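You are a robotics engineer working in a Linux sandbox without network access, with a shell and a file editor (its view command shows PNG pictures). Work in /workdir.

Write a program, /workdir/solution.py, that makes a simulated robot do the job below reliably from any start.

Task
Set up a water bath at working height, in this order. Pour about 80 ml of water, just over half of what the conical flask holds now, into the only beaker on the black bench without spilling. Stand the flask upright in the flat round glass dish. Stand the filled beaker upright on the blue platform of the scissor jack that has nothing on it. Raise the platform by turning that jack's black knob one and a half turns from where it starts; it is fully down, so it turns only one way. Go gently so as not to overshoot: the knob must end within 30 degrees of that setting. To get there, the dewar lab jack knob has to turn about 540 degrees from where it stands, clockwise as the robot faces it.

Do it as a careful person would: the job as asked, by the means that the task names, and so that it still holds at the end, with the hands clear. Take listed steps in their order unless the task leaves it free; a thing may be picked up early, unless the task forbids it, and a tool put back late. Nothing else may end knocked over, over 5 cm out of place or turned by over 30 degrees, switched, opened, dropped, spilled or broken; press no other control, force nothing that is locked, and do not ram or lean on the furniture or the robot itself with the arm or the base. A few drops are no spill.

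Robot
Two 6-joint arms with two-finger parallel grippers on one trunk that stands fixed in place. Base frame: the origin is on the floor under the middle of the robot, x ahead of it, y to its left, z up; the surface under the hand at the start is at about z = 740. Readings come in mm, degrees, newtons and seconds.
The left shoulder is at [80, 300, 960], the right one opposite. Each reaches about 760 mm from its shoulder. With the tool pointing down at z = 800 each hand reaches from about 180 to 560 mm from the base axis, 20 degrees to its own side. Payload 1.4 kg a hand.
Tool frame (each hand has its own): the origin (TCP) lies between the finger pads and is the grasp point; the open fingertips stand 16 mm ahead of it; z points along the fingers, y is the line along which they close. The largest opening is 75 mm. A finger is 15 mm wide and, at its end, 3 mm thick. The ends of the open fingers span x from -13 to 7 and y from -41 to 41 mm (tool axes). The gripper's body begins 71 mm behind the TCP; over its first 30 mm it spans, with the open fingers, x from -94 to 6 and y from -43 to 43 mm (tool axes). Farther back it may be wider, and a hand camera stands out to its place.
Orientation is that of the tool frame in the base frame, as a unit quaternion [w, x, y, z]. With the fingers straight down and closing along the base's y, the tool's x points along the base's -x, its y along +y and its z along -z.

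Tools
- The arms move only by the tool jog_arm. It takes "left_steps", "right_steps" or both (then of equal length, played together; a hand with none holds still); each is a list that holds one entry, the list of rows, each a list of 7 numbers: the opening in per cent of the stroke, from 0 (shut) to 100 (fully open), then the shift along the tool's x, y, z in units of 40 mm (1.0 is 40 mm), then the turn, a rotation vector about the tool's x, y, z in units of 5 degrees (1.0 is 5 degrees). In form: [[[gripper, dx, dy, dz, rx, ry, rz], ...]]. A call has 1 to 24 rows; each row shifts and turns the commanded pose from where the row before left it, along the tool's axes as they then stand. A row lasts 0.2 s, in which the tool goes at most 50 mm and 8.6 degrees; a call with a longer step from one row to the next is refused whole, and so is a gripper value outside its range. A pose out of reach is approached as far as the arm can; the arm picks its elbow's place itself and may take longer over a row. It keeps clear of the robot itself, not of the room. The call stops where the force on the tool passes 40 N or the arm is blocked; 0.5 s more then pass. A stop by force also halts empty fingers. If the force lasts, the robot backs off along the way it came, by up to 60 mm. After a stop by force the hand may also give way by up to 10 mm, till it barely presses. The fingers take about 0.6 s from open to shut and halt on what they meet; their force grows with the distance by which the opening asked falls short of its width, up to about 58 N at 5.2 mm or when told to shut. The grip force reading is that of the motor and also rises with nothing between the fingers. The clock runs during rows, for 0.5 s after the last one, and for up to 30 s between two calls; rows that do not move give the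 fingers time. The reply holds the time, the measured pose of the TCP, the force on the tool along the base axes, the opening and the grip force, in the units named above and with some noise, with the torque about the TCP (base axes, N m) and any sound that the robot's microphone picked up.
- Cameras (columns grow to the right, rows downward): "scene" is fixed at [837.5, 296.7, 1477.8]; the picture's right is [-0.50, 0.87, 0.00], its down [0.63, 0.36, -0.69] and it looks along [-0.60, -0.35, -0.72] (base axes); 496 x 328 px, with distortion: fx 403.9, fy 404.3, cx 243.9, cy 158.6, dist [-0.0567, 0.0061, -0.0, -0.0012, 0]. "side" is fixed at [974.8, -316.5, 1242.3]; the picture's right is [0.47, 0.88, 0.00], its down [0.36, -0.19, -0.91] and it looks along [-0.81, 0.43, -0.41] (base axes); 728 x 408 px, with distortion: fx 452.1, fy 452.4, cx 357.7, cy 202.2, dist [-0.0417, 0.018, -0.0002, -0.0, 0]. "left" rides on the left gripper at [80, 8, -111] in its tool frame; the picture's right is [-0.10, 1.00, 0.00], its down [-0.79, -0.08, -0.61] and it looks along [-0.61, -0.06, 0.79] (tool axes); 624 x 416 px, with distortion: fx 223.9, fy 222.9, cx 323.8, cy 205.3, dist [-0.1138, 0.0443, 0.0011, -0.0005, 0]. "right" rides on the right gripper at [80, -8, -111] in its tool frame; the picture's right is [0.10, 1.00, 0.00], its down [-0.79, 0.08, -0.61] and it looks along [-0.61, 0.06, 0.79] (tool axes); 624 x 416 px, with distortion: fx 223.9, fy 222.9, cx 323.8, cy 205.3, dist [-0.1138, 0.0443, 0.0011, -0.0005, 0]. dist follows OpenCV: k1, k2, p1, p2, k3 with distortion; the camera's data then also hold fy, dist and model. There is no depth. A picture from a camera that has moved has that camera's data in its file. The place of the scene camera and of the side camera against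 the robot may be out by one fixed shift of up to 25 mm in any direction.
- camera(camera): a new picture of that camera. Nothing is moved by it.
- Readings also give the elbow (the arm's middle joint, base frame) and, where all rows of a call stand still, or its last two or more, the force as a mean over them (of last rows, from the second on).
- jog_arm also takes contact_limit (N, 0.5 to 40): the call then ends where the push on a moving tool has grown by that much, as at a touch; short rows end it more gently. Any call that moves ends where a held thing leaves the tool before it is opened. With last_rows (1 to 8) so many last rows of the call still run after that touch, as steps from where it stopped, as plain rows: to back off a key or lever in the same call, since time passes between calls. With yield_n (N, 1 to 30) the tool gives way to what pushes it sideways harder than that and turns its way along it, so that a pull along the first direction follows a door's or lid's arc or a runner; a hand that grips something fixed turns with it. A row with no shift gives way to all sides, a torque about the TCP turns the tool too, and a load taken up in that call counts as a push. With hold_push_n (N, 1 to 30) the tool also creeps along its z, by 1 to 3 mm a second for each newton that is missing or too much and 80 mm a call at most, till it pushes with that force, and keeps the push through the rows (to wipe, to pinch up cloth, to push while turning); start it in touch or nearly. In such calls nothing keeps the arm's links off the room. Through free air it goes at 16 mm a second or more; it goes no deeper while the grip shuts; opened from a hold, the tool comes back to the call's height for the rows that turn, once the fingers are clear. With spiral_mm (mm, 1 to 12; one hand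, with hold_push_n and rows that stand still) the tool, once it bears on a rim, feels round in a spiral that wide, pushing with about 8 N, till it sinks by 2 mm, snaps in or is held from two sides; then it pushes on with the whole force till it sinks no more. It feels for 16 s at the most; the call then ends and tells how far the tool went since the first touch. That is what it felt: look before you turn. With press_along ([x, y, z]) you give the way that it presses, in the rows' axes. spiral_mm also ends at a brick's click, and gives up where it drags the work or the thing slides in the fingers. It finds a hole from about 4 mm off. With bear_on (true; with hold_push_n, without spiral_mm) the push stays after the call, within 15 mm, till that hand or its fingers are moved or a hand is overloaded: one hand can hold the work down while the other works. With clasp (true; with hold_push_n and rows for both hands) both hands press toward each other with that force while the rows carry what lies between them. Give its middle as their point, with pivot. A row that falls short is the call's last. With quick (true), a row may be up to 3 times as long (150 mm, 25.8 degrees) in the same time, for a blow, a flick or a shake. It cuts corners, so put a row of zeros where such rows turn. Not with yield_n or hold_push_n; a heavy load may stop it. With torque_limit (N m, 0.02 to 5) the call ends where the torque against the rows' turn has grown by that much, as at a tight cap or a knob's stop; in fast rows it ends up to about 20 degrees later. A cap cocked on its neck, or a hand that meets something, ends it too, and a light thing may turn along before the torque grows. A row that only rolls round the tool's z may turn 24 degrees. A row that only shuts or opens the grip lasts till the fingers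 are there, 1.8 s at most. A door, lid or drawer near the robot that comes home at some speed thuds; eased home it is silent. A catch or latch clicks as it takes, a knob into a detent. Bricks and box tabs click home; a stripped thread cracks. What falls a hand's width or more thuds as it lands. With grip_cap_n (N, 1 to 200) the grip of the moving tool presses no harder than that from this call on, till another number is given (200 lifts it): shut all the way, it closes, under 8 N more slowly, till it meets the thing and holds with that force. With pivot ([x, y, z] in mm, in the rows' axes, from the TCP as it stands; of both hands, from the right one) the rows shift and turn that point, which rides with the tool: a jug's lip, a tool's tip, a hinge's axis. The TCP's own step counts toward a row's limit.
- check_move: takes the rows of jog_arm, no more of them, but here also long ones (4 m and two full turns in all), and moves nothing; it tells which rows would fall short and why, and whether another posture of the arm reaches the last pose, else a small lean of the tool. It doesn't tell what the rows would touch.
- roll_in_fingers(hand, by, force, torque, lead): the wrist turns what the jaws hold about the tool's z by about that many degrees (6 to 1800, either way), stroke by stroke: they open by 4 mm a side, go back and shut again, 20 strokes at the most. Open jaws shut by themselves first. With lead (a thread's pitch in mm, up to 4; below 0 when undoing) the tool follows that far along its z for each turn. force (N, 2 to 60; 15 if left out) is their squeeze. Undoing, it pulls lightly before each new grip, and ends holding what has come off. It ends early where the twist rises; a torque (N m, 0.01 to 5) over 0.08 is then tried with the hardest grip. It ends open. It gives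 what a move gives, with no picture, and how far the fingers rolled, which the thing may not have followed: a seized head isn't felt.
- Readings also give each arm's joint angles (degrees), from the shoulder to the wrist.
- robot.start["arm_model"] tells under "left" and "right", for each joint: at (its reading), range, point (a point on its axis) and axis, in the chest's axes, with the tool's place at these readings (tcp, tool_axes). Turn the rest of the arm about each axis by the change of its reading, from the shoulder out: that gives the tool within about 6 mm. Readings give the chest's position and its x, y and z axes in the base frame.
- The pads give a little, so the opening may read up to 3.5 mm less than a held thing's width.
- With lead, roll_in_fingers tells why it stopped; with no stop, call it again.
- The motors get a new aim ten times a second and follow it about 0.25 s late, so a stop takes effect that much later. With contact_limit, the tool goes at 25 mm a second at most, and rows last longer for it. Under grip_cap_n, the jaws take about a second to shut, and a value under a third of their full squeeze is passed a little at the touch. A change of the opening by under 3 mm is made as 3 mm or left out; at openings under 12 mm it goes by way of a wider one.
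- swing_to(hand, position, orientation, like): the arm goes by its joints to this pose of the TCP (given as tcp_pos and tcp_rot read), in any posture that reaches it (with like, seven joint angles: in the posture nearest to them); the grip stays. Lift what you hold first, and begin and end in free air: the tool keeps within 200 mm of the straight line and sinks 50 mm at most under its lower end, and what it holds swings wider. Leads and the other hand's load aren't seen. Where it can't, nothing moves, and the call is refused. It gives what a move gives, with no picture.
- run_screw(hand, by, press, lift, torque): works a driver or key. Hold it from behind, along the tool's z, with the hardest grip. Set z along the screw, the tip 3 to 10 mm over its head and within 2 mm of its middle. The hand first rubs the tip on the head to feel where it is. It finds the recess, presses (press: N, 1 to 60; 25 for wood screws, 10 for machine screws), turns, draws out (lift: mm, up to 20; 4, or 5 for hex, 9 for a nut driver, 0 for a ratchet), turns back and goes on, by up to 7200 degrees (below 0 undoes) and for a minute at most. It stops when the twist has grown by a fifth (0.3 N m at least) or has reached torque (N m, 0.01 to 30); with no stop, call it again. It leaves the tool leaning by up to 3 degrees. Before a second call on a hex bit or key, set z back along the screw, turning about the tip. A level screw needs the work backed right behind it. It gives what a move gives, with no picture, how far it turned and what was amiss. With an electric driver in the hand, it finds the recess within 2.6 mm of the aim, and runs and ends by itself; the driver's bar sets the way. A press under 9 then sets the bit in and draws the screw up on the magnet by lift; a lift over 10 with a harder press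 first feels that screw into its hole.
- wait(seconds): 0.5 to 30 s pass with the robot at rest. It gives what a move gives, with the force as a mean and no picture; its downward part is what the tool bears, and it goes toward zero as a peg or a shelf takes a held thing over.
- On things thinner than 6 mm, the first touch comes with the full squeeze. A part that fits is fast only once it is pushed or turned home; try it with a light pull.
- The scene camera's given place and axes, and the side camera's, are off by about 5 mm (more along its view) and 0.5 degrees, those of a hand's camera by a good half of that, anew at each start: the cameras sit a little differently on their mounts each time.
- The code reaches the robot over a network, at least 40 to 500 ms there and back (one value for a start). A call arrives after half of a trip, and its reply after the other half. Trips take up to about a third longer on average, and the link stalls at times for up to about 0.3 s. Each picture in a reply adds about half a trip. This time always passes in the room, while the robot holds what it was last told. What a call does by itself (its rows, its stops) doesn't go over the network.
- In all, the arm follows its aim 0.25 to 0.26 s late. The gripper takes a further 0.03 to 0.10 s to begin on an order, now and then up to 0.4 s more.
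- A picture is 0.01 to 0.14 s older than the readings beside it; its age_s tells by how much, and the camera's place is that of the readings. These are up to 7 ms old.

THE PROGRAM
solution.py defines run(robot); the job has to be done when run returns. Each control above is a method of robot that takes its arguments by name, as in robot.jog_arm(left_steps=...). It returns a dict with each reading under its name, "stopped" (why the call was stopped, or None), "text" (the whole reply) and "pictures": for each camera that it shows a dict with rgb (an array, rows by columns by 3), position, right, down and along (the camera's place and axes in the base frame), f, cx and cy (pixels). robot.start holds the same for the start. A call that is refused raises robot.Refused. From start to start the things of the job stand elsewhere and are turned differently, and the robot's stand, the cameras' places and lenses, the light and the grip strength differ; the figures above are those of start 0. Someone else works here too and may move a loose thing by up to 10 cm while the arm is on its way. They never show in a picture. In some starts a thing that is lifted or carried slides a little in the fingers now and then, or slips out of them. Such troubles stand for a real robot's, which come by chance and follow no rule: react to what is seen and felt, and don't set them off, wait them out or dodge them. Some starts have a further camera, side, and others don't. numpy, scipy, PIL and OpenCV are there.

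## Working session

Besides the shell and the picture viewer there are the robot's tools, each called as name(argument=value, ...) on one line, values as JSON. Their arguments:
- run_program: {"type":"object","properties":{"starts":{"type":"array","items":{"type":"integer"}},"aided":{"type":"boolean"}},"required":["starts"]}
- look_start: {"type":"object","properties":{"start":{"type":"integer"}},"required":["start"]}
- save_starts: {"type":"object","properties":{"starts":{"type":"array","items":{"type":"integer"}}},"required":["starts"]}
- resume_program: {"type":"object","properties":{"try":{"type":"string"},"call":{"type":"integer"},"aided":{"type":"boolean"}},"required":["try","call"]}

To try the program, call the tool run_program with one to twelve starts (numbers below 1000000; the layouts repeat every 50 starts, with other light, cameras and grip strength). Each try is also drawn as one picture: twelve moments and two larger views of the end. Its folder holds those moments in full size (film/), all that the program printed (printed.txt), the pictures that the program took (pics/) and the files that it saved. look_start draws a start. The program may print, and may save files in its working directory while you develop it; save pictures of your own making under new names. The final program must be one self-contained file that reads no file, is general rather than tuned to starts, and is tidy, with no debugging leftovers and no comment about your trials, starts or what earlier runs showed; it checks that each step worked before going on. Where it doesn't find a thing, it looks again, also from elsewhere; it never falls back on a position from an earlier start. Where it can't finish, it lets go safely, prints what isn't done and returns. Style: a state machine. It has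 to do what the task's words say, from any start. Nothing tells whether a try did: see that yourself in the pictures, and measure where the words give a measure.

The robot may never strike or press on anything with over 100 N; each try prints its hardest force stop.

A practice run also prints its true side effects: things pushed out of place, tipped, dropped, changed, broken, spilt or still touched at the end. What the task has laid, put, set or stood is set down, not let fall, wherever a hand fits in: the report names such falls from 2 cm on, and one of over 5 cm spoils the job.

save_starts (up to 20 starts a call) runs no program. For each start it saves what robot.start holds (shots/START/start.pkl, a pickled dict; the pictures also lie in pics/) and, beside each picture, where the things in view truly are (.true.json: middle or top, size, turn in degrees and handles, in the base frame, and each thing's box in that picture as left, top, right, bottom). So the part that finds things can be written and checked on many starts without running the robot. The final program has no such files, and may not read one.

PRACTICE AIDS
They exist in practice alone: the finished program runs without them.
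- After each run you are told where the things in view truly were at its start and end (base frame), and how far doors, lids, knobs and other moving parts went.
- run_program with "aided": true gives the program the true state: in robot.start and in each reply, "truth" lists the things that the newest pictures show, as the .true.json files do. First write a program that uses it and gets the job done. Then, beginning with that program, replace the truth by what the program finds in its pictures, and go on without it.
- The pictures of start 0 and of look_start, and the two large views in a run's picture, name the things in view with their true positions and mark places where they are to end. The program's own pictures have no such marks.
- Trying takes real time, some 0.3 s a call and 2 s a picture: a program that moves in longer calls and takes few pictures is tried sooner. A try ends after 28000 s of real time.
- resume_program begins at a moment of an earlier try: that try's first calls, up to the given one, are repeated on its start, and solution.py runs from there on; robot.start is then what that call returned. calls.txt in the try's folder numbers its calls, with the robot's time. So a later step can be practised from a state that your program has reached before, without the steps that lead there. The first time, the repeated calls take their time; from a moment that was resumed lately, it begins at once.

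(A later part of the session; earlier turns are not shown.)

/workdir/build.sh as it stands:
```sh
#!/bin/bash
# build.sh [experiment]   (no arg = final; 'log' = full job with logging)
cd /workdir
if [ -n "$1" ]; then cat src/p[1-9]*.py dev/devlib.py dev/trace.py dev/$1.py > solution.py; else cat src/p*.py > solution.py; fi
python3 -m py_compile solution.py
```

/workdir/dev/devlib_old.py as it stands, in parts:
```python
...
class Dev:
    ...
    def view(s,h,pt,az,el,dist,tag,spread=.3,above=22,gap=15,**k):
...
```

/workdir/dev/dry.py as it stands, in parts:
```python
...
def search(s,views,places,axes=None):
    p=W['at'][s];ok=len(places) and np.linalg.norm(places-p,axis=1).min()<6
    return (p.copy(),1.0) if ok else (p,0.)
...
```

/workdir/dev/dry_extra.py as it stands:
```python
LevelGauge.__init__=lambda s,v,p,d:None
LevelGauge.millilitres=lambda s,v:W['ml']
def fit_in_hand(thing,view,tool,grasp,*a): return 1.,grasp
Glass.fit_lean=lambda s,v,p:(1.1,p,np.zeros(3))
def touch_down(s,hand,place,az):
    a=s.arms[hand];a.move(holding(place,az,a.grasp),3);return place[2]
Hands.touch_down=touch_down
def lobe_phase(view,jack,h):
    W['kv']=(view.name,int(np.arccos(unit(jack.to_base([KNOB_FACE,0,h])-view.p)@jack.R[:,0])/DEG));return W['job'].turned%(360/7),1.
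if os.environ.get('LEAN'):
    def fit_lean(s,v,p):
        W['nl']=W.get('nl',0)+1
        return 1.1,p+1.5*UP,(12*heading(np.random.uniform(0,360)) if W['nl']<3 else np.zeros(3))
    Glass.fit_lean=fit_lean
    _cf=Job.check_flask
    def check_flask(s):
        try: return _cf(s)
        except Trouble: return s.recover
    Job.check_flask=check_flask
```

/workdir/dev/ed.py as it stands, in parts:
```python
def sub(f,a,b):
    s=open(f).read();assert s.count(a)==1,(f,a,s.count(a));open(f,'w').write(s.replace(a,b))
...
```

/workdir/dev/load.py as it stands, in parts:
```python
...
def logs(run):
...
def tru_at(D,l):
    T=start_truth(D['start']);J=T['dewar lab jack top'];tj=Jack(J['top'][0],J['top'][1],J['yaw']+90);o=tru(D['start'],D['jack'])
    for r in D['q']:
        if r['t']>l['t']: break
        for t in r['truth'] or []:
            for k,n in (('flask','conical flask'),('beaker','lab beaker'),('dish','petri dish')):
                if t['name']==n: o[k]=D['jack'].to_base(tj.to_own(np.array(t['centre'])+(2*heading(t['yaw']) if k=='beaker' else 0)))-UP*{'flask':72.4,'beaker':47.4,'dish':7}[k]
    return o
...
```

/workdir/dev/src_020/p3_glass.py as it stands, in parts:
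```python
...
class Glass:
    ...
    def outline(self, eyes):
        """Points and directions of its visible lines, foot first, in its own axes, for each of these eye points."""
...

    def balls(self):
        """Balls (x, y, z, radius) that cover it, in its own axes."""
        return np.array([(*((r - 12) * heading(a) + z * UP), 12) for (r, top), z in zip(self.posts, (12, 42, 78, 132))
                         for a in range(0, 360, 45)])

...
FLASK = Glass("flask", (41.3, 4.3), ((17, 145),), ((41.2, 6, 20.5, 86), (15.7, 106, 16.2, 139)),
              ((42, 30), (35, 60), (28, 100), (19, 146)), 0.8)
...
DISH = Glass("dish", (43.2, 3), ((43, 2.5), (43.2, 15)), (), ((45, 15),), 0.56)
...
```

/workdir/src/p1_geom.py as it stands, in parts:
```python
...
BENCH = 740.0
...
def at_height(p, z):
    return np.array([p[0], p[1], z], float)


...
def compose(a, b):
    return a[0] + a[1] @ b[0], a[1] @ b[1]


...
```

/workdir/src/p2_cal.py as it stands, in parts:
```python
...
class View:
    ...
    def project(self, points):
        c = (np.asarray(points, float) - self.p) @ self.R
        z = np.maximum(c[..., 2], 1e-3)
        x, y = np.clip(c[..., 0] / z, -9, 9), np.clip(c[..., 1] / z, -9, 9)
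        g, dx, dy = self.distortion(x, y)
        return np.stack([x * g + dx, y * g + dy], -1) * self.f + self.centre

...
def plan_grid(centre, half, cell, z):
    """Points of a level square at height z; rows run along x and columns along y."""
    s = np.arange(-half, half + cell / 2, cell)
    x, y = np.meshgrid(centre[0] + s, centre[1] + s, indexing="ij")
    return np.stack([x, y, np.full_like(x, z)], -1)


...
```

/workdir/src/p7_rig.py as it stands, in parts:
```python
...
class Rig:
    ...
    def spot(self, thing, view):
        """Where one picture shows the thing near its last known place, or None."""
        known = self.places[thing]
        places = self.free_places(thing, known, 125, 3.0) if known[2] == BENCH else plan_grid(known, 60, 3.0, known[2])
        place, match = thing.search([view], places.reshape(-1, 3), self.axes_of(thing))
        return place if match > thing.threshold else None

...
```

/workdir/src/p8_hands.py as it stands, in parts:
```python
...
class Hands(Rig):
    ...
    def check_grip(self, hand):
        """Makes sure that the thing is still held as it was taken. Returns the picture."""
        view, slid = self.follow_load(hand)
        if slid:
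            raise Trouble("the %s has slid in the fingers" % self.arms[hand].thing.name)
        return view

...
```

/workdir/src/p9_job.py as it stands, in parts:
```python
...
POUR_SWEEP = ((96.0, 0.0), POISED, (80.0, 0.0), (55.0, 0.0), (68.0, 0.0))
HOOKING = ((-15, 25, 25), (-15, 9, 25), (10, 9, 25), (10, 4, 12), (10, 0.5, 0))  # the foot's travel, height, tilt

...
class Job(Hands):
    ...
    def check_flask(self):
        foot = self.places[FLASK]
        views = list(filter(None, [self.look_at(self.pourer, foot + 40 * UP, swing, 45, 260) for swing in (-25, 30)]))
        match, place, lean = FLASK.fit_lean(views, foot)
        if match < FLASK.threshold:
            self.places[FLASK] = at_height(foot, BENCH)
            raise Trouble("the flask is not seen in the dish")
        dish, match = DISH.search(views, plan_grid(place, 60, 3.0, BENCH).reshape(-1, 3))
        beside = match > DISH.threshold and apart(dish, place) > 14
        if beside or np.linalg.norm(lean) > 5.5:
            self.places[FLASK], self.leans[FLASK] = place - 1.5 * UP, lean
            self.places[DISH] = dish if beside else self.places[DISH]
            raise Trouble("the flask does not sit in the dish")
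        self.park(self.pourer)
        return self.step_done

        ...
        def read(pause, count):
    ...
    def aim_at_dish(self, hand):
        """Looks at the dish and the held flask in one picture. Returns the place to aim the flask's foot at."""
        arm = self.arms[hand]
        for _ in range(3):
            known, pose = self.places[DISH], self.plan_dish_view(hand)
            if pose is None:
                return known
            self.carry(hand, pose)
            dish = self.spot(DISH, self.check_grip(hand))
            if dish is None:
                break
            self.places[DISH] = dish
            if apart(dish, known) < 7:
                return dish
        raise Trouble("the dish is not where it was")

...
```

View /workdir/v/s.png

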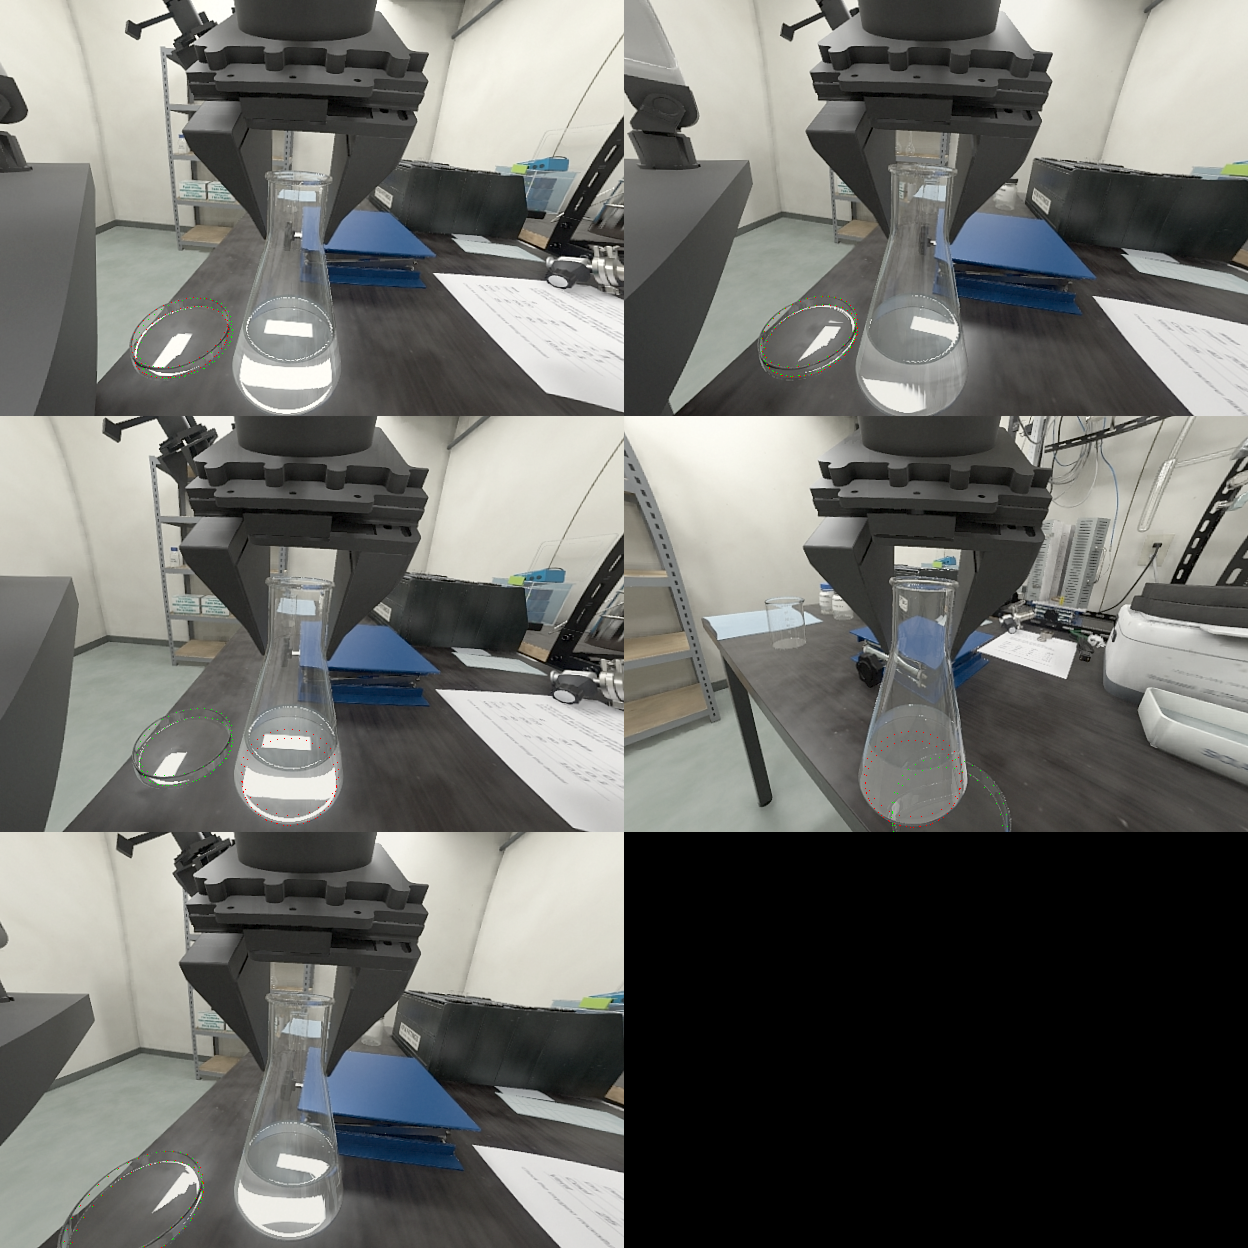

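```bash
cd /workdir && sed -n 1,293p src/p2_cal.py; cat src/p4_knob.py; sed -n 1,60p src/p1_geom.py
```

```text
# ---------------------------------------------------------------- pictures

class View:
    """A picture with its camera model. `p` and `R` are the best estimate of where the camera stood."""

    def __init__(self, name, picture):
        self.name = name
        self.rgb = np.asarray(picture["rgb"])
        u, _, v = np.linalg.svd(np.array([picture["right"], picture["down"], picture["along"]], float).T)
        self.p, self.R = np.array(picture["position"], float), u @ v
        self.given = (self.p, self.R)
        self.f = np.array([picture["f"], picture.get("fy", picture["f"])], float)
        self.centre = np.array([picture["cx"], picture["cy"]], float)
        self.dist = np.array(picture.get("dist", np.zeros(5)), float)
        self.free = np.ones(self.rgb.shape[:2], bool)
        self.joints, self.slack, self.jack_marks = None, np.zeros(6), None
        self.layers = {}

    def shifted(self, x):
        other = copy.copy(self)
        other.p, other.R = self.p + x[:3], turn(x[3:]) @ self.R
        return other

    def distortion(self, x, y):
        k1, k2, p1, p2, k3 = self.dist
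        r2 = np.minimum(x * x + y * y, 9.0)
        return (1 + r2 * (k1 + r2 * (k2 + r2 * k3)),
                2 * p1 * x * y + p2 * (r2 + 2 * x * x), p1 * (r2 + 2 * y * y) + 2 * p2 * x * y)

    def project(self, points):
        c = (np.asarray(points, float) - self.p) @ self.R
        z = np.maximum(c[..., 2], 1e-3)
        x, y = np.clip(c[..., 0] / z, -9, 9), np.clip(c[..., 1] / z, -9, 9)
        g, dx, dy = self.distortion(x, y)
        return np.stack([x * g + dx, y * g + dy], -1) * self.f + self.centre

    def local_rays(self, uv):
        t = (np.asarray(uv, float) - self.centre) / self.f
        x, y = t[..., 0], t[..., 1]
        for _ in range(20):
            g, dx, dy = self.distortion(x, y)
            x, y = (x + (t[..., 0] - dx) / g) / 2, (y + (t[..., 1] - dy) / g) / 2
        return unit(np.stack([x, y, np.ones_like(x)], -1))

    def shows(self, uv):
        """Which of these pixels lie in the picture and are not hidden by the hand itself."""
        h, w = self.free.shape
        inside = (uv[..., 0] > 2) & (uv[..., 0] < w - 3) & (uv[..., 1] > 2) & (uv[..., 1] < h - 3)
        return inside & self.free[np.clip(uv[..., 1], 0, h - 1).astype(int), np.clip(uv[..., 0], 0, w - 1).astype(int)]

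    def hide_hand(self, opening):
        """Masks the fingers and the gripper's body, drawn from their outline in the tool's axes."""
        local = copy.copy(self)
        local.p, local.R = CAMERA_PLACE[self.name], CAMERA_AXES[self.name]
        mask = np.zeros(self.free.shape, np.uint8)
        g = opening / 2
        parts = [[(x, s * y, z) for x, y, z in ((8, g, 17), (-14, g, 17), (8, g + 4, 17), (8, g, -70),
                                               (8, g + 31, -56), (8, g + 31, -70), (-45, g, -56), (-45, g + 31, -56))]
                 for s in (1, -1)]
        parts.append([(x, y, z) for x in (-60, -5) for y in (-50, 50) for z in (-60, -130)])
        for part in parts:
            corners = np.array(part, float)
            mix = np.linspace(0, 1, 7)[:, None, None, None]
            outline = local.project((corners[:, None] * mix + corners[None] * (1 - mix)).reshape(-1, 3))
            cv2.fillConvexPoly(mask, cv2.convexHull(np.clip(outline, -2000, 2000).astype(np.int32)), 1)
        self.free = cv2.dilate(mask, np.ones((9, 9), np.uint8)) == 0

    def layer(self, name):
        if name not in self.layers:
            rgb = cv2.GaussianBlur(self.rgb.astype(np.float32), (0, 0), 0.7)
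            self.layers.update(blue=rgb[..., 2], blueness=rgb[..., 2] - rgb[..., 0],
                               paint=((rgb[..., 2] - rgb[..., 0] > 0.36 * rgb[..., 2] + 4)
                                      & (rgb[..., 2] - rgb[..., 1] > 0.17 * rgb[..., 2] + 2)).astype(np.float32),
                               grey=np.sqrt(rgb.mean(2) + 8))
        return self.layers[name]

    def grain(self, blur):
        """Per pixel, as complex numbers of size 1 where distinct: the lines' doubled direction, and the way to the light."""
        if blur not in self.layers:
            grey = self.layer("grey")
            slope = cv2.Scharr(grey, -1, 1, 0) + 1j * cv2.Scharr(grey, -1, 0, 1)
            energy = ndimage.gaussian_filter(abs(slope) ** 2, blur)
            energy += 4 * np.percentile(energy[self.free], 25) + 1e-3
            self.layers[blur] = (ndimage.gaussian_filter(-slope ** 2, blur) / energy,
                                 ndimage.gaussian_filter(slope, blur) / np.sqrt(energy))
        return self.layers[blur]


def sample(image, uv):
    return ndimage.map_coordinates(image, [uv[..., 1], uv[..., 0]], order=1, mode="nearest")


def plan_grid(centre, half, cell, z):
    """Points of a level square at height z; rows run along x and columns along y."""
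    s = np.arange(-half, half + cell / 2, cell)
    x, y = np.meshgrid(centre[0] + s, centre[1] + s, indexing="ij")
    return np.stack([x, y, np.full_like(x, z)], -1)


# ---------------------------------------------------------------- the jack, and the arms' calibration against it

PLATE_HALF = np.array([91.5, 98.4])
PLATE_TOP, FOOT_TOP = BENCH + 56, BENCH + 3.5


class Jack:
    """The jack's place. Its own x points from the knob into the jack, its y to the left, and z is the base's."""

    def __init__(self, x, y, yaw):
        self.origin, self.yaw, self.R = np.array([x, y, 0.0]), yaw, rot_z(yaw)

    def to_base(self, points):
        return np.asarray(points, float) @ self.R.T + self.origin

    def to_own(self, points):
        return (np.asarray(points, float) - self.origin) @ self.R

    def edges(self, eye):
        """Ends of the four edges of the platform and the four of the foot, as their outline is seen from `eye`."""
        corners = np.array([[-1, -1], [1, -1], [1, 1], [-1, 1]]) * PLATE_HALF
        outward = np.array([[0, -1], [1, 0], [0, 1], [-1, 0]])
        near = ((self.to_own(eye)[:2] - corners) * outward).sum(1) > 0
        z = np.r_[PLATE_TOP - 1.0 * near, np.where(near, BENCH, FOOT_TOP)]
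        ends = [self.to_base(np.c_[np.tile(c, (2, 1)), z]) for c in (corners, np.roll(corners, -1, 0))]
        return ends[0], ends[1], np.c_[np.tile(outward, (2, 1)), np.zeros(8)] @ self.R.T

    def covers(self, eye, points, z, margin):
        """Whether the sight lines to these points cross the plate at height z."""
        hit = eye + (points - eye) * ((z - eye[2]) / (points[:, 2] - eye[2]))[:, None]
        return (abs(self.to_own(hit)[:, :2]) < PLATE_HALF + margin).all(1)

    def marks(self, view, reach, count=32):
        """Finds the plates' edges within `reach` pixels of where they are expected: (edge numbers, rays)."""
        a, b, outward = self.edges(view.p)
        edge = np.repeat(np.arange(8), count)
        points = a[edge] + (b - a)[edge] * np.tile(np.linspace(0.04, 0.96, count), 8)[:, None]
        margin = 3 + reach
        backed = (edge < 4) & self.covers(view.p, points, FOOT_TOP, margin)
        good = ~((edge >= 4) & self.covers(view.p, points, PLATE_TOP, margin)) & ~(backed & (reach > 4))
        uv = view.project(points)
        along = view.project(points + unit(b - a)[edge]) - uv
        normal = unit(np.c_[-along[:, 1], along[:, 0]] + 1e-9)
        normal *= -np.sign(((view.project(points + outward[edge]) - uv) * normal).sum(1))[:, None]
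        steps = np.arange(-reach, reach + 0.01, 0.25)
        line = uv[:, None] + normal[:, None] * steps[:, None]
        rise = sample(view.layer("blueness"), line + normal[:, None]) - sample(view.layer("blueness"), line - normal[:, None])
        best = rise.argmax(1)
        found = line[np.arange(len(edge)), best]
        good &= (rise.max(1) > 7) & (best > 0) & (best < len(steps) - 1) & view.shows(found)
        good &= sample(view.layer("paint"), found + 3 * normal) > 0.5
        return edge[good], view.local_rays(found[good])

    def misfit(self, view, marks):
        """Distances in pixels between found marks and the edges."""
        a, b, _ = self.edges(view.p)
        return (marks[1] @ view.R.T * unit(np.cross(a - view.p, b - view.p))[marks[0]]).sum(1) * view.f[0]


def find_platform(views, centre, half):
    """Best match of the platform's rectangle to the blue paint in these views: (Jack, share that is blue)."""
    cell = 4.0
    grid = plan_grid(centre, half, cell, PLATE_TOP)
    blue, seen = np.zeros(grid.shape[:2], np.float32), np.zeros(grid.shape[:2], np.float32)
    for view in views:
        uv = view.project(grid)
        shown, paint = view.shows(uv), sample(view.layer("paint"), uv)
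        weight = shown * (1.0 if view.name in SIDE else 0.2 + 0.5 * paint)
        blue += weight * paint
        seen += weight
    vote = ((2 * blue - seen) / (seen + 0.3)).astype(np.float32)
    offsets = plan_grid((0, 0), 160, cell, 0)
    best = (-np.inf,)
    for yaw in np.arange(-88.0, 90, 2):
        beyond = (abs(offsets @ rot_z(yaw))[..., :2] - PLATE_HALF).max(-1)
        inside = (beyond < 0).astype(np.float32)
        score = cv2.filter2D(vote, -1, inside - ((beyond >= 0) & (beyond < 16)), borderType=cv2.BORDER_CONSTANT)
        i = np.unravel_index(score.argmax(), score.shape)
        if score[i] > best[0]:
            best = (score[i], i, yaw, inside)
    _, i, yaw, inside = best
    share = cv2.filter2D((vote > 0).astype(np.float32), -1, inside / inside.sum(), borderType=cv2.BORDER_CONSTANT)[i]
    return Jack(grid[i][0], grid[i][1], yaw), float(share)


class Calibration:
    """Where the hands and their cameras truly are, fitted to the jack's edges in all pictures so far.

    Per arm: six joint offsets, a shift and turn of its root, and a shift and turn of the camera on its mount.
    Each picture has a little slack of its own on top of that.
    """

    SPREAD = np.r_[0.7, 0.7, 0.7, 2.2, 2.2, 2.2, 5, 3, 2, 0.3, 0.4, 0.3, 2, 2, 2, 0.3, 0.3, 0.3]
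    SLACK = np.r_[0.7, 0.7, 0.7, 0.13, 0.13, 0.13]

    def __init__(self, jack=None):
        self.errors = {hand: np.zeros(18) for hand in SIDE}
        self.jack, self.views = jack, []

    def merit(self):
        """How many marks in all its views the fit explains."""
        return sum((abs(self.jack.misfit(view, view.jack_marks)) < 1).sum() for view in self.views)

    def true_chain(self, hand, q, e=None):
        """The arm's points and the tool's axes at these joint readings, with its errors as fitted or as given."""
        e = self.errors[hand] if e is None else e
        (points, R), tilt = chain(hand, q + e[:6]), turn(e[9:12])
        return arm_root(hand) + e[6:9] + (points - arm_root(hand)) @ tilt.T, tilt @ R

    def true_pose(self, hand, q, e=None):
        points, R = self.true_chain(hand, q, e)
        return points[-1], R

    def joints_for(self, hand, pose):
        """The joint readings at which the tool truly has this pose, or None."""
        e = self.errors[hand]
        tilt = turn(e[9:12])
        q = inverse(hand, (arm_root(hand) + tilt.T @ (pose[0] - arm_root(hand) - e[6:9]), tilt.T @ pose[1]))
        return None if q is None else q - e[:6]

    def camera_pose(self, view, e):
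        p0, R0 = forward(view.name, view.joints)
        p, R = self.true_pose(view.name, view.joints, e)
        return p + R @ (R0.T @ (view.given[0] - p0) + e[12:15]), R @ turn(e[15:18]) @ R0.T @ view.given[1]

    def place(self, view):
        p, R = self.camera_pose(view, self.errors[view.name])
        view.p, view.R = p + view.slack[:3], turn(view.slack[3:]) @ R

    def lock_on(self, view, jack, spread):
        """Aligns one view by itself with the jack, from several first guesses; keeps the marks if they fit."""
        best = (0, None)
        guesses = [(0, 0, 0)] + ([] if spread < 1 else [(3, 0, 0), (-3, 0, 0), (0, 3, 0), (0, -3, 0)])
        prior = spread * np.r_[6, 6, 6, 3, 3, 3]
        for guess in guesses:
            x = np.r_[0, 0, 0, view.R @ np.array(guess, float)]
            for reach in (r for r in (24, 12, 6, 3, 2.5) if r <= 24 * spread):
                marks = jack.marks(view.shifted(x), reach)
                if len(marks[0]) < 20:
                    break
                x = least_squares(lambda y: np.r_[jack.misfit(view.shifted(y), marks), y / prior], x,
                                  loss="soft_l1" if reach > 20 else "cauchy", f_scale=reach / 5, max_nfev=12).x
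            else:
                close = abs(jack.misfit(view.shifted(x), marks)) < 1.0
                merit = close.sum() - 2 * np.sum((x / prior) ** 2)
                if merit > best[0] and (np.bincount(marks[0][close] % 4, minlength=4) >= 6).sum() >= 2:
                    best = (merit, (marks[0][close], marks[1][close]))
        view.jack_marks = best[1] if best[0] >= 25 else None
        return view.jack_marks is not None

    def add(self, view, spread):
        """Places a new view, and learns from it if it shows the jack."""
        self.place(view)
        if self.jack is not None and self.lock_on(view, self.jack, spread):
            kept = copy.copy(view)
            kept.rgb, kept.free, kept.layers = None, None, {}
            self.views.append(kept)
            self.solve()
            view.p, view.R, view.slack = kept.p, kept.R, kept.slack

    def solve(self, rounds=4):
        first = {"left": 3, "right": 21}
        for _ in range(rounds):
            n = 39 + 6 * len(self.views)
            weight = 1 / np.r_[1e3, 1e3, 1e3, self.SPREAD, self.SPREAD, np.tile(self.SLACK, len(self.views))] ** 2
            state = np.concatenate([np.zeros(3), self.errors["left"], self.errors["right"]] + [v.slack for v in self.views])
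            for k, view in enumerate(self.views):
                weight[39 + 6 * k:45 + 6 * k] /= 1 + np.sum((view.slack / self.SLACK) ** 2) / 15
            normal, pull = np.diag(weight), -weight * state
            for k, view in enumerate(self.views):
                e, jack = self.errors[view.name], self.jack
                r = jack.misfit(view, view.jack_marks)
                by_pose = np.array([jack.misfit(view.shifted(d), view.jack_marks) - r for d in np.eye(6) * 0.01]).T / 0.01
                by_jack = np.array([Jack(*(np.r_[jack.origin[:2], jack.yaw] + d)).misfit(view, view.jack_marks) - r
                                    for d in np.eye(3) * 0.01]).T / 0.01
                if "sensitivity" not in view.layers:
                    p0, R0 = self.camera_pose(view, e)
                    view.layers["sensitivity"] = np.array([np.r_[p - p0, turn_of(R @ R0.T)] for p, R in (
                        self.camera_pose(view, e + d) for d in np.eye(18) * 0.01)]).T / 0.01
                J = np.zeros((len(r), n))
                J[:, :3], J[:, 39 + 6 * k:45 + 6 * k] = by_jack, by_pose
                J[:, first[view.name]:first[view.name] + 18] = by_pose @ view.layers["sensitivity"]
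                w = 1 / 0.6 ** 2 / (1 + (r / max(0.6, 1.5 * np.median(abs(r)))) ** 2)
                normal += J.T @ (J * w[:, None])
                pull -= J.T @ (r * w)
            step = np.linalg.solve(normal, pull)
            self.jack = Jack(*(np.r_[self.jack.origin[:2], self.jack.yaw] + step[:3]))
            for hand, i in first.items():
                self.errors[hand] = self.errors[hand] + step[i:i + 18]
            for k, view in enumerate(self.views):
                view.slack = view.slack + step[39 + 6 * k:45 + 6 * k]
                self.place(view)


# ---------------------------------------------------------------- the knob

KNOB_X, KNOB_Z, KNOB_RISE = -125.5, BENCH + 28, 7.5 / 540
KNOB_FACE, LOBES = -133.0, 7


def lobe_phase(view, jack, height):
    """Fits the dark star of the knob's face: (a lobe's angle clockwise from straight up, match from 0 to 1)."""
    cell, half = 0.5, 36.0
    face = plan_grid((0, 0), half, cell, 0)
    right, up = face[..., 0], face[..., 1]
    grey = sample(view.layer("grey"), view.project(jack.to_base(np.stack([KNOB_FACE + 0 * up, -right, height + up], -1))))
    radius, angle = np.hypot(right, up), np.arctan2(right, up)
    dark = np.percentile(grey[radius < 20], 40)
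    light = np.clip((grey - dark) / (0.25 * dark), 0, 1).astype(np.float32)
    inner, best = slice(12, -12), (0.0, -1.0)
    for phase in np.arange(0, 360 / LOBES, 1.0):
        beyond = (radius - 22 - 2 * np.cos(LOBES * (angle - phase * DEG)))[inner, inner]
        edge = (beyond * np.exp(-(beyond / 3) ** 2)).astype(np.float32)
        edge = np.maximum(edge, 0) / edge[edge > 0].sum() - np.minimum(edge, 0) / edge[edge < 0].sum()
        match = float(cv2.matchTemplate(light, edge, cv2.TM_CCORR).max())
        if match > best[1]:
            best = (phase, match)
    return best
import copy
import itertools

import cv2
import numpy as np
from scipy import ndimage
from scipy.optimize import least_squares
from scipy.spatial.transform import Rotation

DEG = np.pi / 180
UP = np.array([0.0, 0.0, 1.0])
BENCH = 740.0


# ---------------------------------------------------------------- geometry

def unit(v):
    v = np.asarray(v, float)
    return v / np.linalg.norm(v, axis=-1, keepdims=True)


def turn(vector):
    """Rotation matrix of a rotation vector in degrees."""
    return cv2.Rodrigues(np.asarray(vector, float) * DEG)[0]


def turn_of(matrix):
    """Rotation vector, in degrees, of a rotation matrix."""
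    return Rotation.from_matrix(matrix).as_rotvec() / DEG


def rot_x(a):
    c, s = np.cos(a * DEG), np.sin(a * DEG)
    return np.array([[1, 0, 0], [0, c, -s], [0, s, c]])


def rot_y(a):
    c, s = np.cos(a * DEG), np.sin(a * DEG)
    return np.array([[c, 0, s], [0, 1, 0], [-s, 0, c]])


def rot_z(a):
    c, s = np.cos(a * DEG), np.sin(a * DEG)
    return np.array([[c, -s, 0], [s, c, 0], [0, 0, 1]])


def heading(a):
    return np.array([np.cos(a * DEG), np.sin(a * DEG), 0.0])


def azimuth(v):
    return np.arctan2(v[1], v[0]) / DEG


def wrap(a, period=360.0):
    return (a + period / 2) % period - period / 2


def at_height(p, z):
    return np.array([p[0], p[1], z], float)
```

```bash
cd /workdir && python3 - <<'E'
exec(open('dev/ed.py').read())
f='src/p2_cal.py'
sub(f,'''    def hide_hand(self, opening):''','''    def hide(self, pixels):
        """Masks the convex hull of these pixels."""
        mask = np.zeros(self.free.shape, np.uint8)
        cv2.fillConvexPoly(mask, cv2.convexHull(np.clip(pixels, -2000, 2000).astype(np.int32)), 1)
        self.free = self.free & (cv2.dilate(mask, np.ones((9, 9), np.uint8)) == 0)

    def hide_hand(self, opening):''')
sub(f,'''        mask = np.zeros(self.free.shape, np.uint8)
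        g = opening / 2''','''        g = opening / 2''')
sub(f,'''            outline = local.project((corners[:, None] * mix + corners[None] * (1 - mix)).reshape(-1, 3))
            cv2.fillConvexPoly(mask, cv2.convexHull(np.clip(outline, -2000, 2000).astype(np.int32)), 1)
        self.free = cv2.dilate(mask, np.ones((9, 9), np.uint8)) == 0
''','''            self.hide(local.project((corners[:, None] * mix + corners[None] * (1 - mix)).reshape(-1, 3)))
''')
sub(f,'are not hidden by the hand itself','are not masked')
f='src/p3_glass.py'
sub(f,'''    def balls(self):''','''    def hide_in(self, view, pose):
        """Masks the thing in a picture, so that it is not taken for another."""
        place, axes = pose
        view.hide(view.project(self.outline((view.p - place)[None] @ axes)[0][0] @ axes.T + place))

    def balls(self):''')
f='src/p9_job.py'
sub(f,'''            dish = self.spot(DISH, self.check_grip(hand))
''','''            view = self.check_grip(hand)
            FLASK.hide_in(view, arm.load_pose)
            dish = self.spot(DISH, view)
''')
sub(f,'HOOKING = ((-15, 25, 25), (-15, 9, 25), (10, 9, 25), (10, 4, 12), (10, 0.5, 0))','HOOKING = ((-14, 30, 32), (-14, 8, 32), (8, 8, 32), (8, 3, 16), (8, 0, 0))')
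E
echo "Glass.hide_in=lambda *a:None" >> dev/dry_extra.py
cat > dev/tmp.py <<'E'
exec(open('/workdir/dev/load.py').read())
D=logs('024_start31');L=[l for l in D['views'] if 'aim_at_dish' in l['tag']];ims=[]
for l in L:
    T=tru_at(D,l);v=l['v'];FLASK.hide_in(v,compose(l['pose'],l['grasp']))
    p,m=DISH.search([v],plan_grid(T['dish'],125,3.,BENCH).reshape(-1,3));print(T['dish'].round(),p.round(),round(m,2))
for run in '023_start2 023_start27 023_start31 024_start2 024_start31'.split():
    D=logs(run);L=[l for l in D['views'] if l['tag'].endswith('check_flask')]
    for a,b in zip(L[::2],L[1::2]):
        V=[a['v'],b['v']];T=tru_at(D,b);m,p,le=FLASK.fit_lean(V,at_height(T['dish']+(T['flask']-T['dish'])*.7,750))
        G=plan_grid(p,60,3.,BENCH).reshape(-1,3);d,md=DISH.search(V,G);d2,m2=DISH.search(V,G[np.linalg.norm((G-p)[:,:2],axis=1)>20])
        print(run,'true f-d',(T['flask']-T['dish']).round(),'lean %.1f'%np.linalg.norm(le),'f-d',(p-d)[:2].round(),'%.2f'%md,'far',(p-d2)[:2].round(),'%.2f'%m2)
E
python3 dev/tmp.py; OMP_NUM_THREADS=1 python3 dev/dry.py 'range(50)' 0 0 | cut -c1-200; ./build.sh e8
```

```text
[221. -98. 740.] [218. -95. 740.] 0.87
[232. -92. 740.] [233. -93. 740.] 0.92
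[239. -82. 740.] [236. -81. 740.] 0.8
[239. -82. 740.] [ 255. -166.  740.] 0.24
[239. -82. 740.] [240. -82. 740.] 0.85
023_start2 true f-d [ 0.  0. 12.] lean 1.4 f-d [2. 2.] 0.74 far [-13.  -4.] 0.36
023_start2 true f-d [-4. -3. 11.] lean 13.0 f-d [13.  7.] 0.66 far [13.  7.] 0.66
023_start2 true f-d [-4.  1. 11.] lean 7.6 f-d [ 9. -3.] 0.71 far [13. -4.] 0.37
023_start2 true f-d [25. -5. 14.] lean 2.0 f-d [28. -5.] 0.69 far [28. -5.] 0.69
023_start2 true f-d [-2.  2. 12.] lean 8.1 f-d [ 5. -7.] 0.74 far [-13.  -5.] 0.41
023_start27 true f-d [-0.  1. 12.] lean 2.2 f-d [-5.  0.] 0.74 far [-10. -10.] 0.40
023_start27 true f-d [-4. -3. 11.] lean 9.2 f-d [-5. -2.] 0.61 far [13.  6.] 0.46
023_start31 true f-d [-2.  2. 12.] lean 4.2 f-d [ 4. -2.] 0.79 far [ -5. -13.] 0.49
023_start31 true f-d [-2. -4. 11.] lean 11.2 f-d [-2. -2.] 0.68 far [ 7. 13.] 0.58
024_start2 true f-d [-1.  0. 12.] lean 2.2 f-d [4. 0.] 0.71 far [-13.  -4.] 0.32
024_start2 true f-d [-5. -6. 11.] lean 10.0 f-d [-4. -1.] 0.73 far [-13.   4.] 0.39
024_start2 true f-d [-1.  0. 12.] lean 1.4 f-d [ 4. -0.] 0.70 far [-13.  -4.] 0.36
024_start2 true f-d [ 0.  0. 12.] lean 16.3 f-d [-10.   4.] 0.67 far [17.  5.] 0.65
024_start2 true f-d [-2.  1. 12.] lean 5.7 f-d [ 7. -4.] 0.71 far [-13.  -4.] 0.42
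024_start31 true f-d [ 0.  0. 12.] lean 2.0 f-d [ 1. -1.] 0.83 far [  0. -16.] 0.43
024_start31 true f-d [ 0.  0. 12.] lean 2.0 f-d [-5. -2.] 0.72 far [ -4. -13.] 0.47
31 ok t=612 cpu=4 looks=62 ml=78 moves=2 {'joint': (1, 'turn_knob<dry<turn_knob'), 'body': (-1, 'turn_knob<dry<turn_knob b17 [-165. -173.  862.]'), 'arms': (28, 'tip_to<fill<pour')} [('left', 28)]
ok 50 of 50 moved ['0', '3', '5', '6', '7', '8', '13', '15', '19', '20', '23', '26', '27', '28', '31', '32', '33', '35', '38', '41', '42', '43', '46', '48', '49'] knob views [28, 28, 28, 28, 28, 28, 2
```

```bash
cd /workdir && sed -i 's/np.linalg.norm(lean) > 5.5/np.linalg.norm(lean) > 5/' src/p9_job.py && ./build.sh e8
```

```text
(no output)
```

run_program(starts=[27,2,13], aided=true)

```text
start 27: the program ran to its end; ended at 308 s after 176 calls; force stops 0; side effects: flask is still touched; picture: runs/025_start27/film.png
truly, at the start (base frame, mm): conical flask middle [442.0, -248.0, 812.0], turned -51.0 degrees; lab beaker middle [621.0, 216.0, 787.0], turned -76.0 degrees; petri dish middle [225.0, -190.0, 747.0], turned 148.0 degrees; dewar lab jack top top [587.0, -92.0, 796.0], turned -135.0 degrees; dewar lab jack knob middle [518.0, -23.0, 768.0], turned to -0.0 degrees (shut 0.0, open 5040.0); soapy water tray middle [338.0, -409.0, 761.0], turned -135.0 degrees; ultrasonic cleaner start key middle [538.0, -457.0, 815.0], slid to -0.0 (shut 0.0, open 2.0); foam pad middle [480.0, -528.0, 882.0]; slit foam collar middle [480.0, -532.0, 907.0]; ultrasonic cleaner lid middle [471.0, -536.0, 867.0], turned to -0.0 degrees (shut 0.0, open 100.0); ultrasonic cleaner middle [479.0, -541.0, 802.0], turned -136.0 degrees; spare lead plug middle [584.0, -453.0, 748.0],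 turned -135.0 degrees; dewar lab jack platform middle [587.0, -92.0, 793.0], slid to -0.0 (shut 0.0, open 126.0); dewar lab jack upper outer arm middle [609.0, -114.0, 779.0], turned to -0.0 degrees (shut -2.0, open 62.0); dewar lab jack upper inner arm middle [565.0, -70.0, 779.0], turned to -0.0 degrees (shut -2.0, open 62.0); dewar lab jack lower outer arm middle [618.0, -123.0, 764.0], turned to -0.0 degrees (shut -2.0, open 62.0)
truly, at the end (base frame, mm): conical flask middle [227.0, -191.0, 833.0], turned -164.0 degrees; lab beaker middle [621.0, 216.0, 787.0], turned -76.0 degrees; petri dish middle [236.0, -191.0, 747.0], turned 144.0 degrees; dewar lab jack top top [587.0, -92.0, 796.0], turned -135.0 degrees; dewar lab jack knob middle [518.0, -23.0, 768.0], turned to -0.0 degrees (shut 0.0, open 5040.0); lab thermometer middle [42.0, -325.0, 745.0], turned -135.0 degrees; soapy water tray middle [338.0, -409.0, 761.0], turned -135.0 degrees; marker pen middle [57.0, -410.0, 749.0], turned -135.0 degrees; dewar lab jack lower inner arm middle [556.0, -61.0, 764.0], turned to -0.0 degrees (shut -2.0, open 62.0); dewar lab jack upper inner arm middle [565.0, -70.0, 779.0], turned to -0.0 degrees (shut -2.0, open 62.0); dewar lab jack platform middle [587.0, -92.0, 793.0], slid to -0.0 (shut 0.0, open 126.0); dewar lab jack middle [587.0, -92.0, 748.0], turned -135.0 degrees; dewar lab jack upper outer arm middle [609.0, -114.0, 779.0], turned to -0.0 degrees (shut -2.0, open 62.0); dewar lab jack lower outer arm middle [618.0, -123.0, 764.0], turned to -0.0 degrees (shut -2.0, open 62.0); ultrasonic cleaner start key middle [538.0, -457.0, 815.0], slid to -0.0 (shut 0.0, open 2.0); foam pad middle [480.0, -528.0, 882.0]
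truly, parts that move: dewar lab jack knob turns from 0 (shut) to 5040 (open) degrees: -0 at the start, -0 to -0 on the way, -0 at the end; ultrasonic cleaner start key slides from 0 (shut) to 2 (open) mm: -0 at the start, -0 to -0 on the way, -0 at the end; ultrasonic cleaner lid turns from 0 (shut) to 100 (open) degrees: -0 at the start, -0 to -0 on the way, -0 at the end; dewar lab jack platform slides from 0 (shut) to 126 (open) mm: -0 at the start, -0 to -0 on the way, -0 at the end; dewar lab jack upper outer arm turns from -2 (shut) to 62 (open) degrees: -0 at the start, -0 to -0 on the way, -0 at the end; dewar lab jack upper inner arm turns from -2 (shut) to 62 (open) degrees: -0 at the start, -0 to -0 on the way, -0 at the end; dewar lab jack lower outer arm turns from -2 (shut) to 62 (open) degrees: -0 at the start, -0 to -0 on the way, -0 at the end; dewar lab jack lower inner arm turns from -2 (shut) to 62 (open) degrees: -0 at the start, -0 to -0 on the way, -0 at the end
(0, 0) t 94.5 flask-dish [ 5. -2. 76.] tilt 8 dish moved [ 6. -2.]
the flask does not sit in the dish
(0, 7) t 164.2 flask-dish [ 0.  0. 77.] tilt 1 dish moved [6. 5.]
(-7, 0) t 242.6 flask-dish [ 8. -1. 77.] tilt 12 dish moved [ 1. -1.]
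the flask does not sit in the dish
Trouble('the right arm was stopped: out of reach')

start 2: the program ran to its end; ended at 230 s after 128 calls; force stops 0; side effects: none; picture: runs/025_start2/film.png
truly, at the start (base frame, mm): conical flask middle [608.0, -241.0, 812.0], turned 26.0 degrees; lab beaker middle [411.0, 176.0, 787.0], turned 62.0 degrees; petri dish middle [446.0, -226.0, 747.0], turned -30.0 degrees; dewar lab jack top top [580.0, 0.0, 796.0], turned -90.0 degrees; dewar lab jack knob middle [483.0, 0.0, 768.0], turned to -0.0 degrees (shut 0.0, open 5040.0); wiping cloth middle [457.0, 478.0, 741.0], its own corners [[334.0, 604.0, 741.0], [330.0, 365.0, 741.0], [571.0, 358.0, 741.0], [576.0, 597.0, 741.0]], 100% lying open; lid middle [640.0, 360.0, 829.0], turned -90.0 degrees; silica sand jar middle [640.0, 360.0, 786.0], turned -90.0 degrees; soapy water tray middle [628.0, -400.0, 761.0], turned -90.0 degrees; lid middle [640.0, 440.0, 829.0], turned -90.0 degrees; lab thermometer middle [360.0, -550.0, 745.0], turned -90.0 degrees; silica gel jar middle [640.0, 440.0, 786.0], turned -90.0 degrees; marker pen middle [430.0, -600.0, 749.0], turned -90.0 degrees; dewar lab jack thrust collar middle [490.0, 0.0, 768.0], slid to -0.0 (shut -2.0, open 70.0); front organiser lid middle [747.0, 277.0, 896.0], turned to -0.0 degrees (shut 0.0, open 100.0); dewar lab jack lower inner arm middle [536.0, 0.0, 764.0], turned to -0.0 degrees (shut -2.0, open 62.0)
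truly, at the end (base frame, mm): conical flask middle [517.0, -209.0, 820.0], turned 28.0 degrees; lab beaker middle [411.0, 176.0, 787.0], turned 62.0 degrees; petri dish middle [447.0, -227.0, 747.0], turned -30.0 degrees; dewar lab jack top top [580.0, 0.0, 796.0], turned -90.0 degrees; dewar lab jack knob middle [483.0, 0.0, 768.0], turned to -0.0 degrees (shut 0.0, open 5040.0); lid middle [640.0, 360.0, 829.0], turned -90.0 degrees; lid middle [640.0, 440.0, 829.0], turned -90.0 degrees; wiping cloth middle [457.0, 478.0, 741.0], its own corners [[334.0, 604.0, 741.0], [330.0, 365.0, 741.0], [571.0, 358.0, 741.0], [576.0, 597.0, 741.0]], 100% lying open; silica sand jar middle [640.0, 360.0, 786.0], turned -90.0 degrees; soapy water tray middle [628.0, -400.0, 761.0], turned -90.0 degrees; front organiser lid middle [747.0, 277.0, 896.0], turned to -0.0 degrees (shut 0.0, open 100.0); silica gel jar middle [640.0, 440.0, 786.0], turned -90.0 degrees; lab thermometer middle [360.0, -550.0, 745.0], turned -90.0 degrees; marker pen middle [430.0, -600.0, 749.0], turned -90.0 degrees; slit foam collar middle [815.0, -386.0, 907.0]; second organiser lid middle [804.0, 277.0, 896.0], turned to -0.0 degrees (shut 0.0, open 100.0)
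truly, parts that move: dewar lab jack knob turns from 0 (shut) to 5040 (open) degrees: -0 at the start, -0 to -0 on the way, -0 at the end; dewar lab jack thrust collar slides from -2 (shut) to 70 (open) mm: -0 at the start, -0 to -0 on the way, -0 at the end; front organiser lid turns from 0 (shut) to 100 (open) degrees: -0 at the start, -0 to -0 on the way, -0 at the end; dewar lab jack lower inner arm turns from -2 (shut) to 62 (open) degrees: -0 at the start, -0 to -0 on the way, -0 at the end; dewar lab jack upper inner arm turns from -2 (shut) to 62 (open) degrees: -0 at the start, -0 to -0 on the way, -0 at the end; dewar lab jack platform slides from 0 (shut) to 126 (open) mm: -0 at the start, -0 to -0 on the way, -0 at the end; dewar lab jack upper outer arm turns from -2 (shut) to 62 (open) degrees: -0 at the start, -0 to -0 on the way, -0 at the end; dewar lab jack lower outer arm turns from -2 (shut) to 62 (open) degrees: -0 at the start, -0 to -0 on the way, -0 at the end
(0, 0) t 109.4 flask-dish [72.  7. 73.] tilt 20 dish moved [ 1. -1.]
the flask is not seen in the dish
Trouble('not found: the flask')

start 13: the program ran to its end; ended at 92 s after 64 calls; force stops 0; side effects: none; picture: runs/025_start13/film.png
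truly, at the start (base frame, mm): conical flask middle [586.0, -129.0, 812.0], turned 77.0 degrees; lab beaker middle [493.0, 279.0, 787.0], turned -26.0 degrees; petri dish middle [455.0, -320.0, 747.0], turned -112.0 degrees; dewar lab jack top top [580.0, 50.0, 796.0], turned -90.0 degrees; dewar lab jack knob middle [483.0, 50.0, 768.0], turned to -0.0 degrees (shut 0.0, open 5040.0); lab thermometer middle [360.0, -500.0, 745.0], turned -90.0 degrees; soapy water tray middle [628.0, -350.0, 761.0], turned -90.0 degrees; lid middle [640.0, 410.0, 829.0], turned -90.0 degrees; wiping cloth middle [457.0, 528.0, 741.0], its own corners [[334.0, 654.0, 741.0], [330.0, 415.0, 741.0], [571.0, 408.0, 741.0], [576.0, 647.0, 741.0]], 100% lying open; silica sand jar middle [640.0, 410.0, 786.0], turned -90.0 degrees; marker pen middle [430.0, -550.0, 749.0], turned -90.0 degrees; dewar lab jack thrust collar middle [490.0, 50.0, 768.0], slid to -0.0 (shut -2.0, open 70.0); lid middle [640.0, 490.0, 829.0], turned -90.0 degrees; dewar lab jack lower inner arm middle [536.0, 50.0, 764.0], turned to -0.0 degrees (shut -2.0, open 62.0); dewar lab jack upper inner arm middle [548.0, 50.0, 779.0], turned to -0.0 degrees (shut -2.0, open 62.0); silica gel jar middle [640.0, 490.0, 786.0], turned -90.0 degrees
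truly, at the end (base frame, mm): conical flask middle [584.0, -139.0, 812.0], turned 79.0 degrees; lab beaker middle [493.0, 279.0, 787.0], turned -26.0 degrees; petri dish middle [455.0, -320.0, 747.0], turned -112.0 degrees; dewar lab jack top top [580.0, 50.0, 796.0], turned -90.0 degrees; dewar lab jack knob middle [483.0, 50.0, 768.0], turned to -0.0 degrees (shut 0.0, open 5040.0); dewar lab jack platform middle [580.0, 50.0, 793.0], slid to -0.0 (shut 0.0, open 126.0); dewar lab jack upper outer arm middle [612.0, 50.0, 779.0], turned to -0.0 degrees (shut -2.0, open 62.0); dewar lab jack upper inner arm middle [548.0, 50.0, 779.0], turned to -0.0 degrees (shut -2.0, open 62.0); ultrasonic cleaner start key middle [804.0, -243.0, 815.0], slid to -0.0 (shut 0.0, open 2.0); dewar lab jack lower outer arm middle [624.0, 50.0, 764.0], turned to -0.0 degrees (shut -2.0, open 62.0); soapy water tray middle [628.0, -350.0, 761.0], turned -90.0 degrees; dewar lab jack lower inner arm middle [536.0, 50.0, 764.0], turned to -0.0 degrees (shut -2.0, open 62.0); dewar lab jack middle [580.0, 50.0, 748.0], turned -90.0 degrees; dewar lab jack thrust collar middle [490.0, 50.0, 768.0], slid to -0.0 (shut -2.0, open 70.0); slit foam collar middle [815.0, -336.0, 907.0]; foam pad middle [812.0, -334.0, 882.0]
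truly, parts that move: dewar lab jack knob turns from 0 (shut) to 5040 (open) degrees: -0 at the start, -0 to -0 on the way, -0 at the end; dewar lab jack thrust collar slides from -2 (shut) to 70 (open) mm: -0 at the start, -0 to -0 on the way, -0 at the end; dewar lab jack lower inner arm turns from -2 (shut) to 62 (open) degrees: -0 at the start, -0 to -0 on the way, -0 at the end; dewar lab jack upper inner arm turns from -2 (shut) to 62 (open) degrees: -0 at the start, -0 to -0 on the way, -0 at the end; dewar lab jack platform slides from 0 (shut) to 126 (open) mm: -0 at the start, -0 to -0 on the way, -0 at the end; dewar lab jack upper outer arm turns from -2 (shut) to 62 (open) degrees: -0 at the start, -0 to -0 on the way, -0 at the end; dewar lab jack lower outer arm turns from -2 (shut) to 62 (open) degrees: -0 at the start, -0 to -0 on the way, -0 at the end; front organiser lid turns from 0 (shut) to 100 (open) degrees: -0 at the start, -0 to -0 on the way, -0 at the end
Trouble('the right arm was stopped: stopped in row 6 (right hand): the held thing left the tool; the commanded pose is now the measured one')
```

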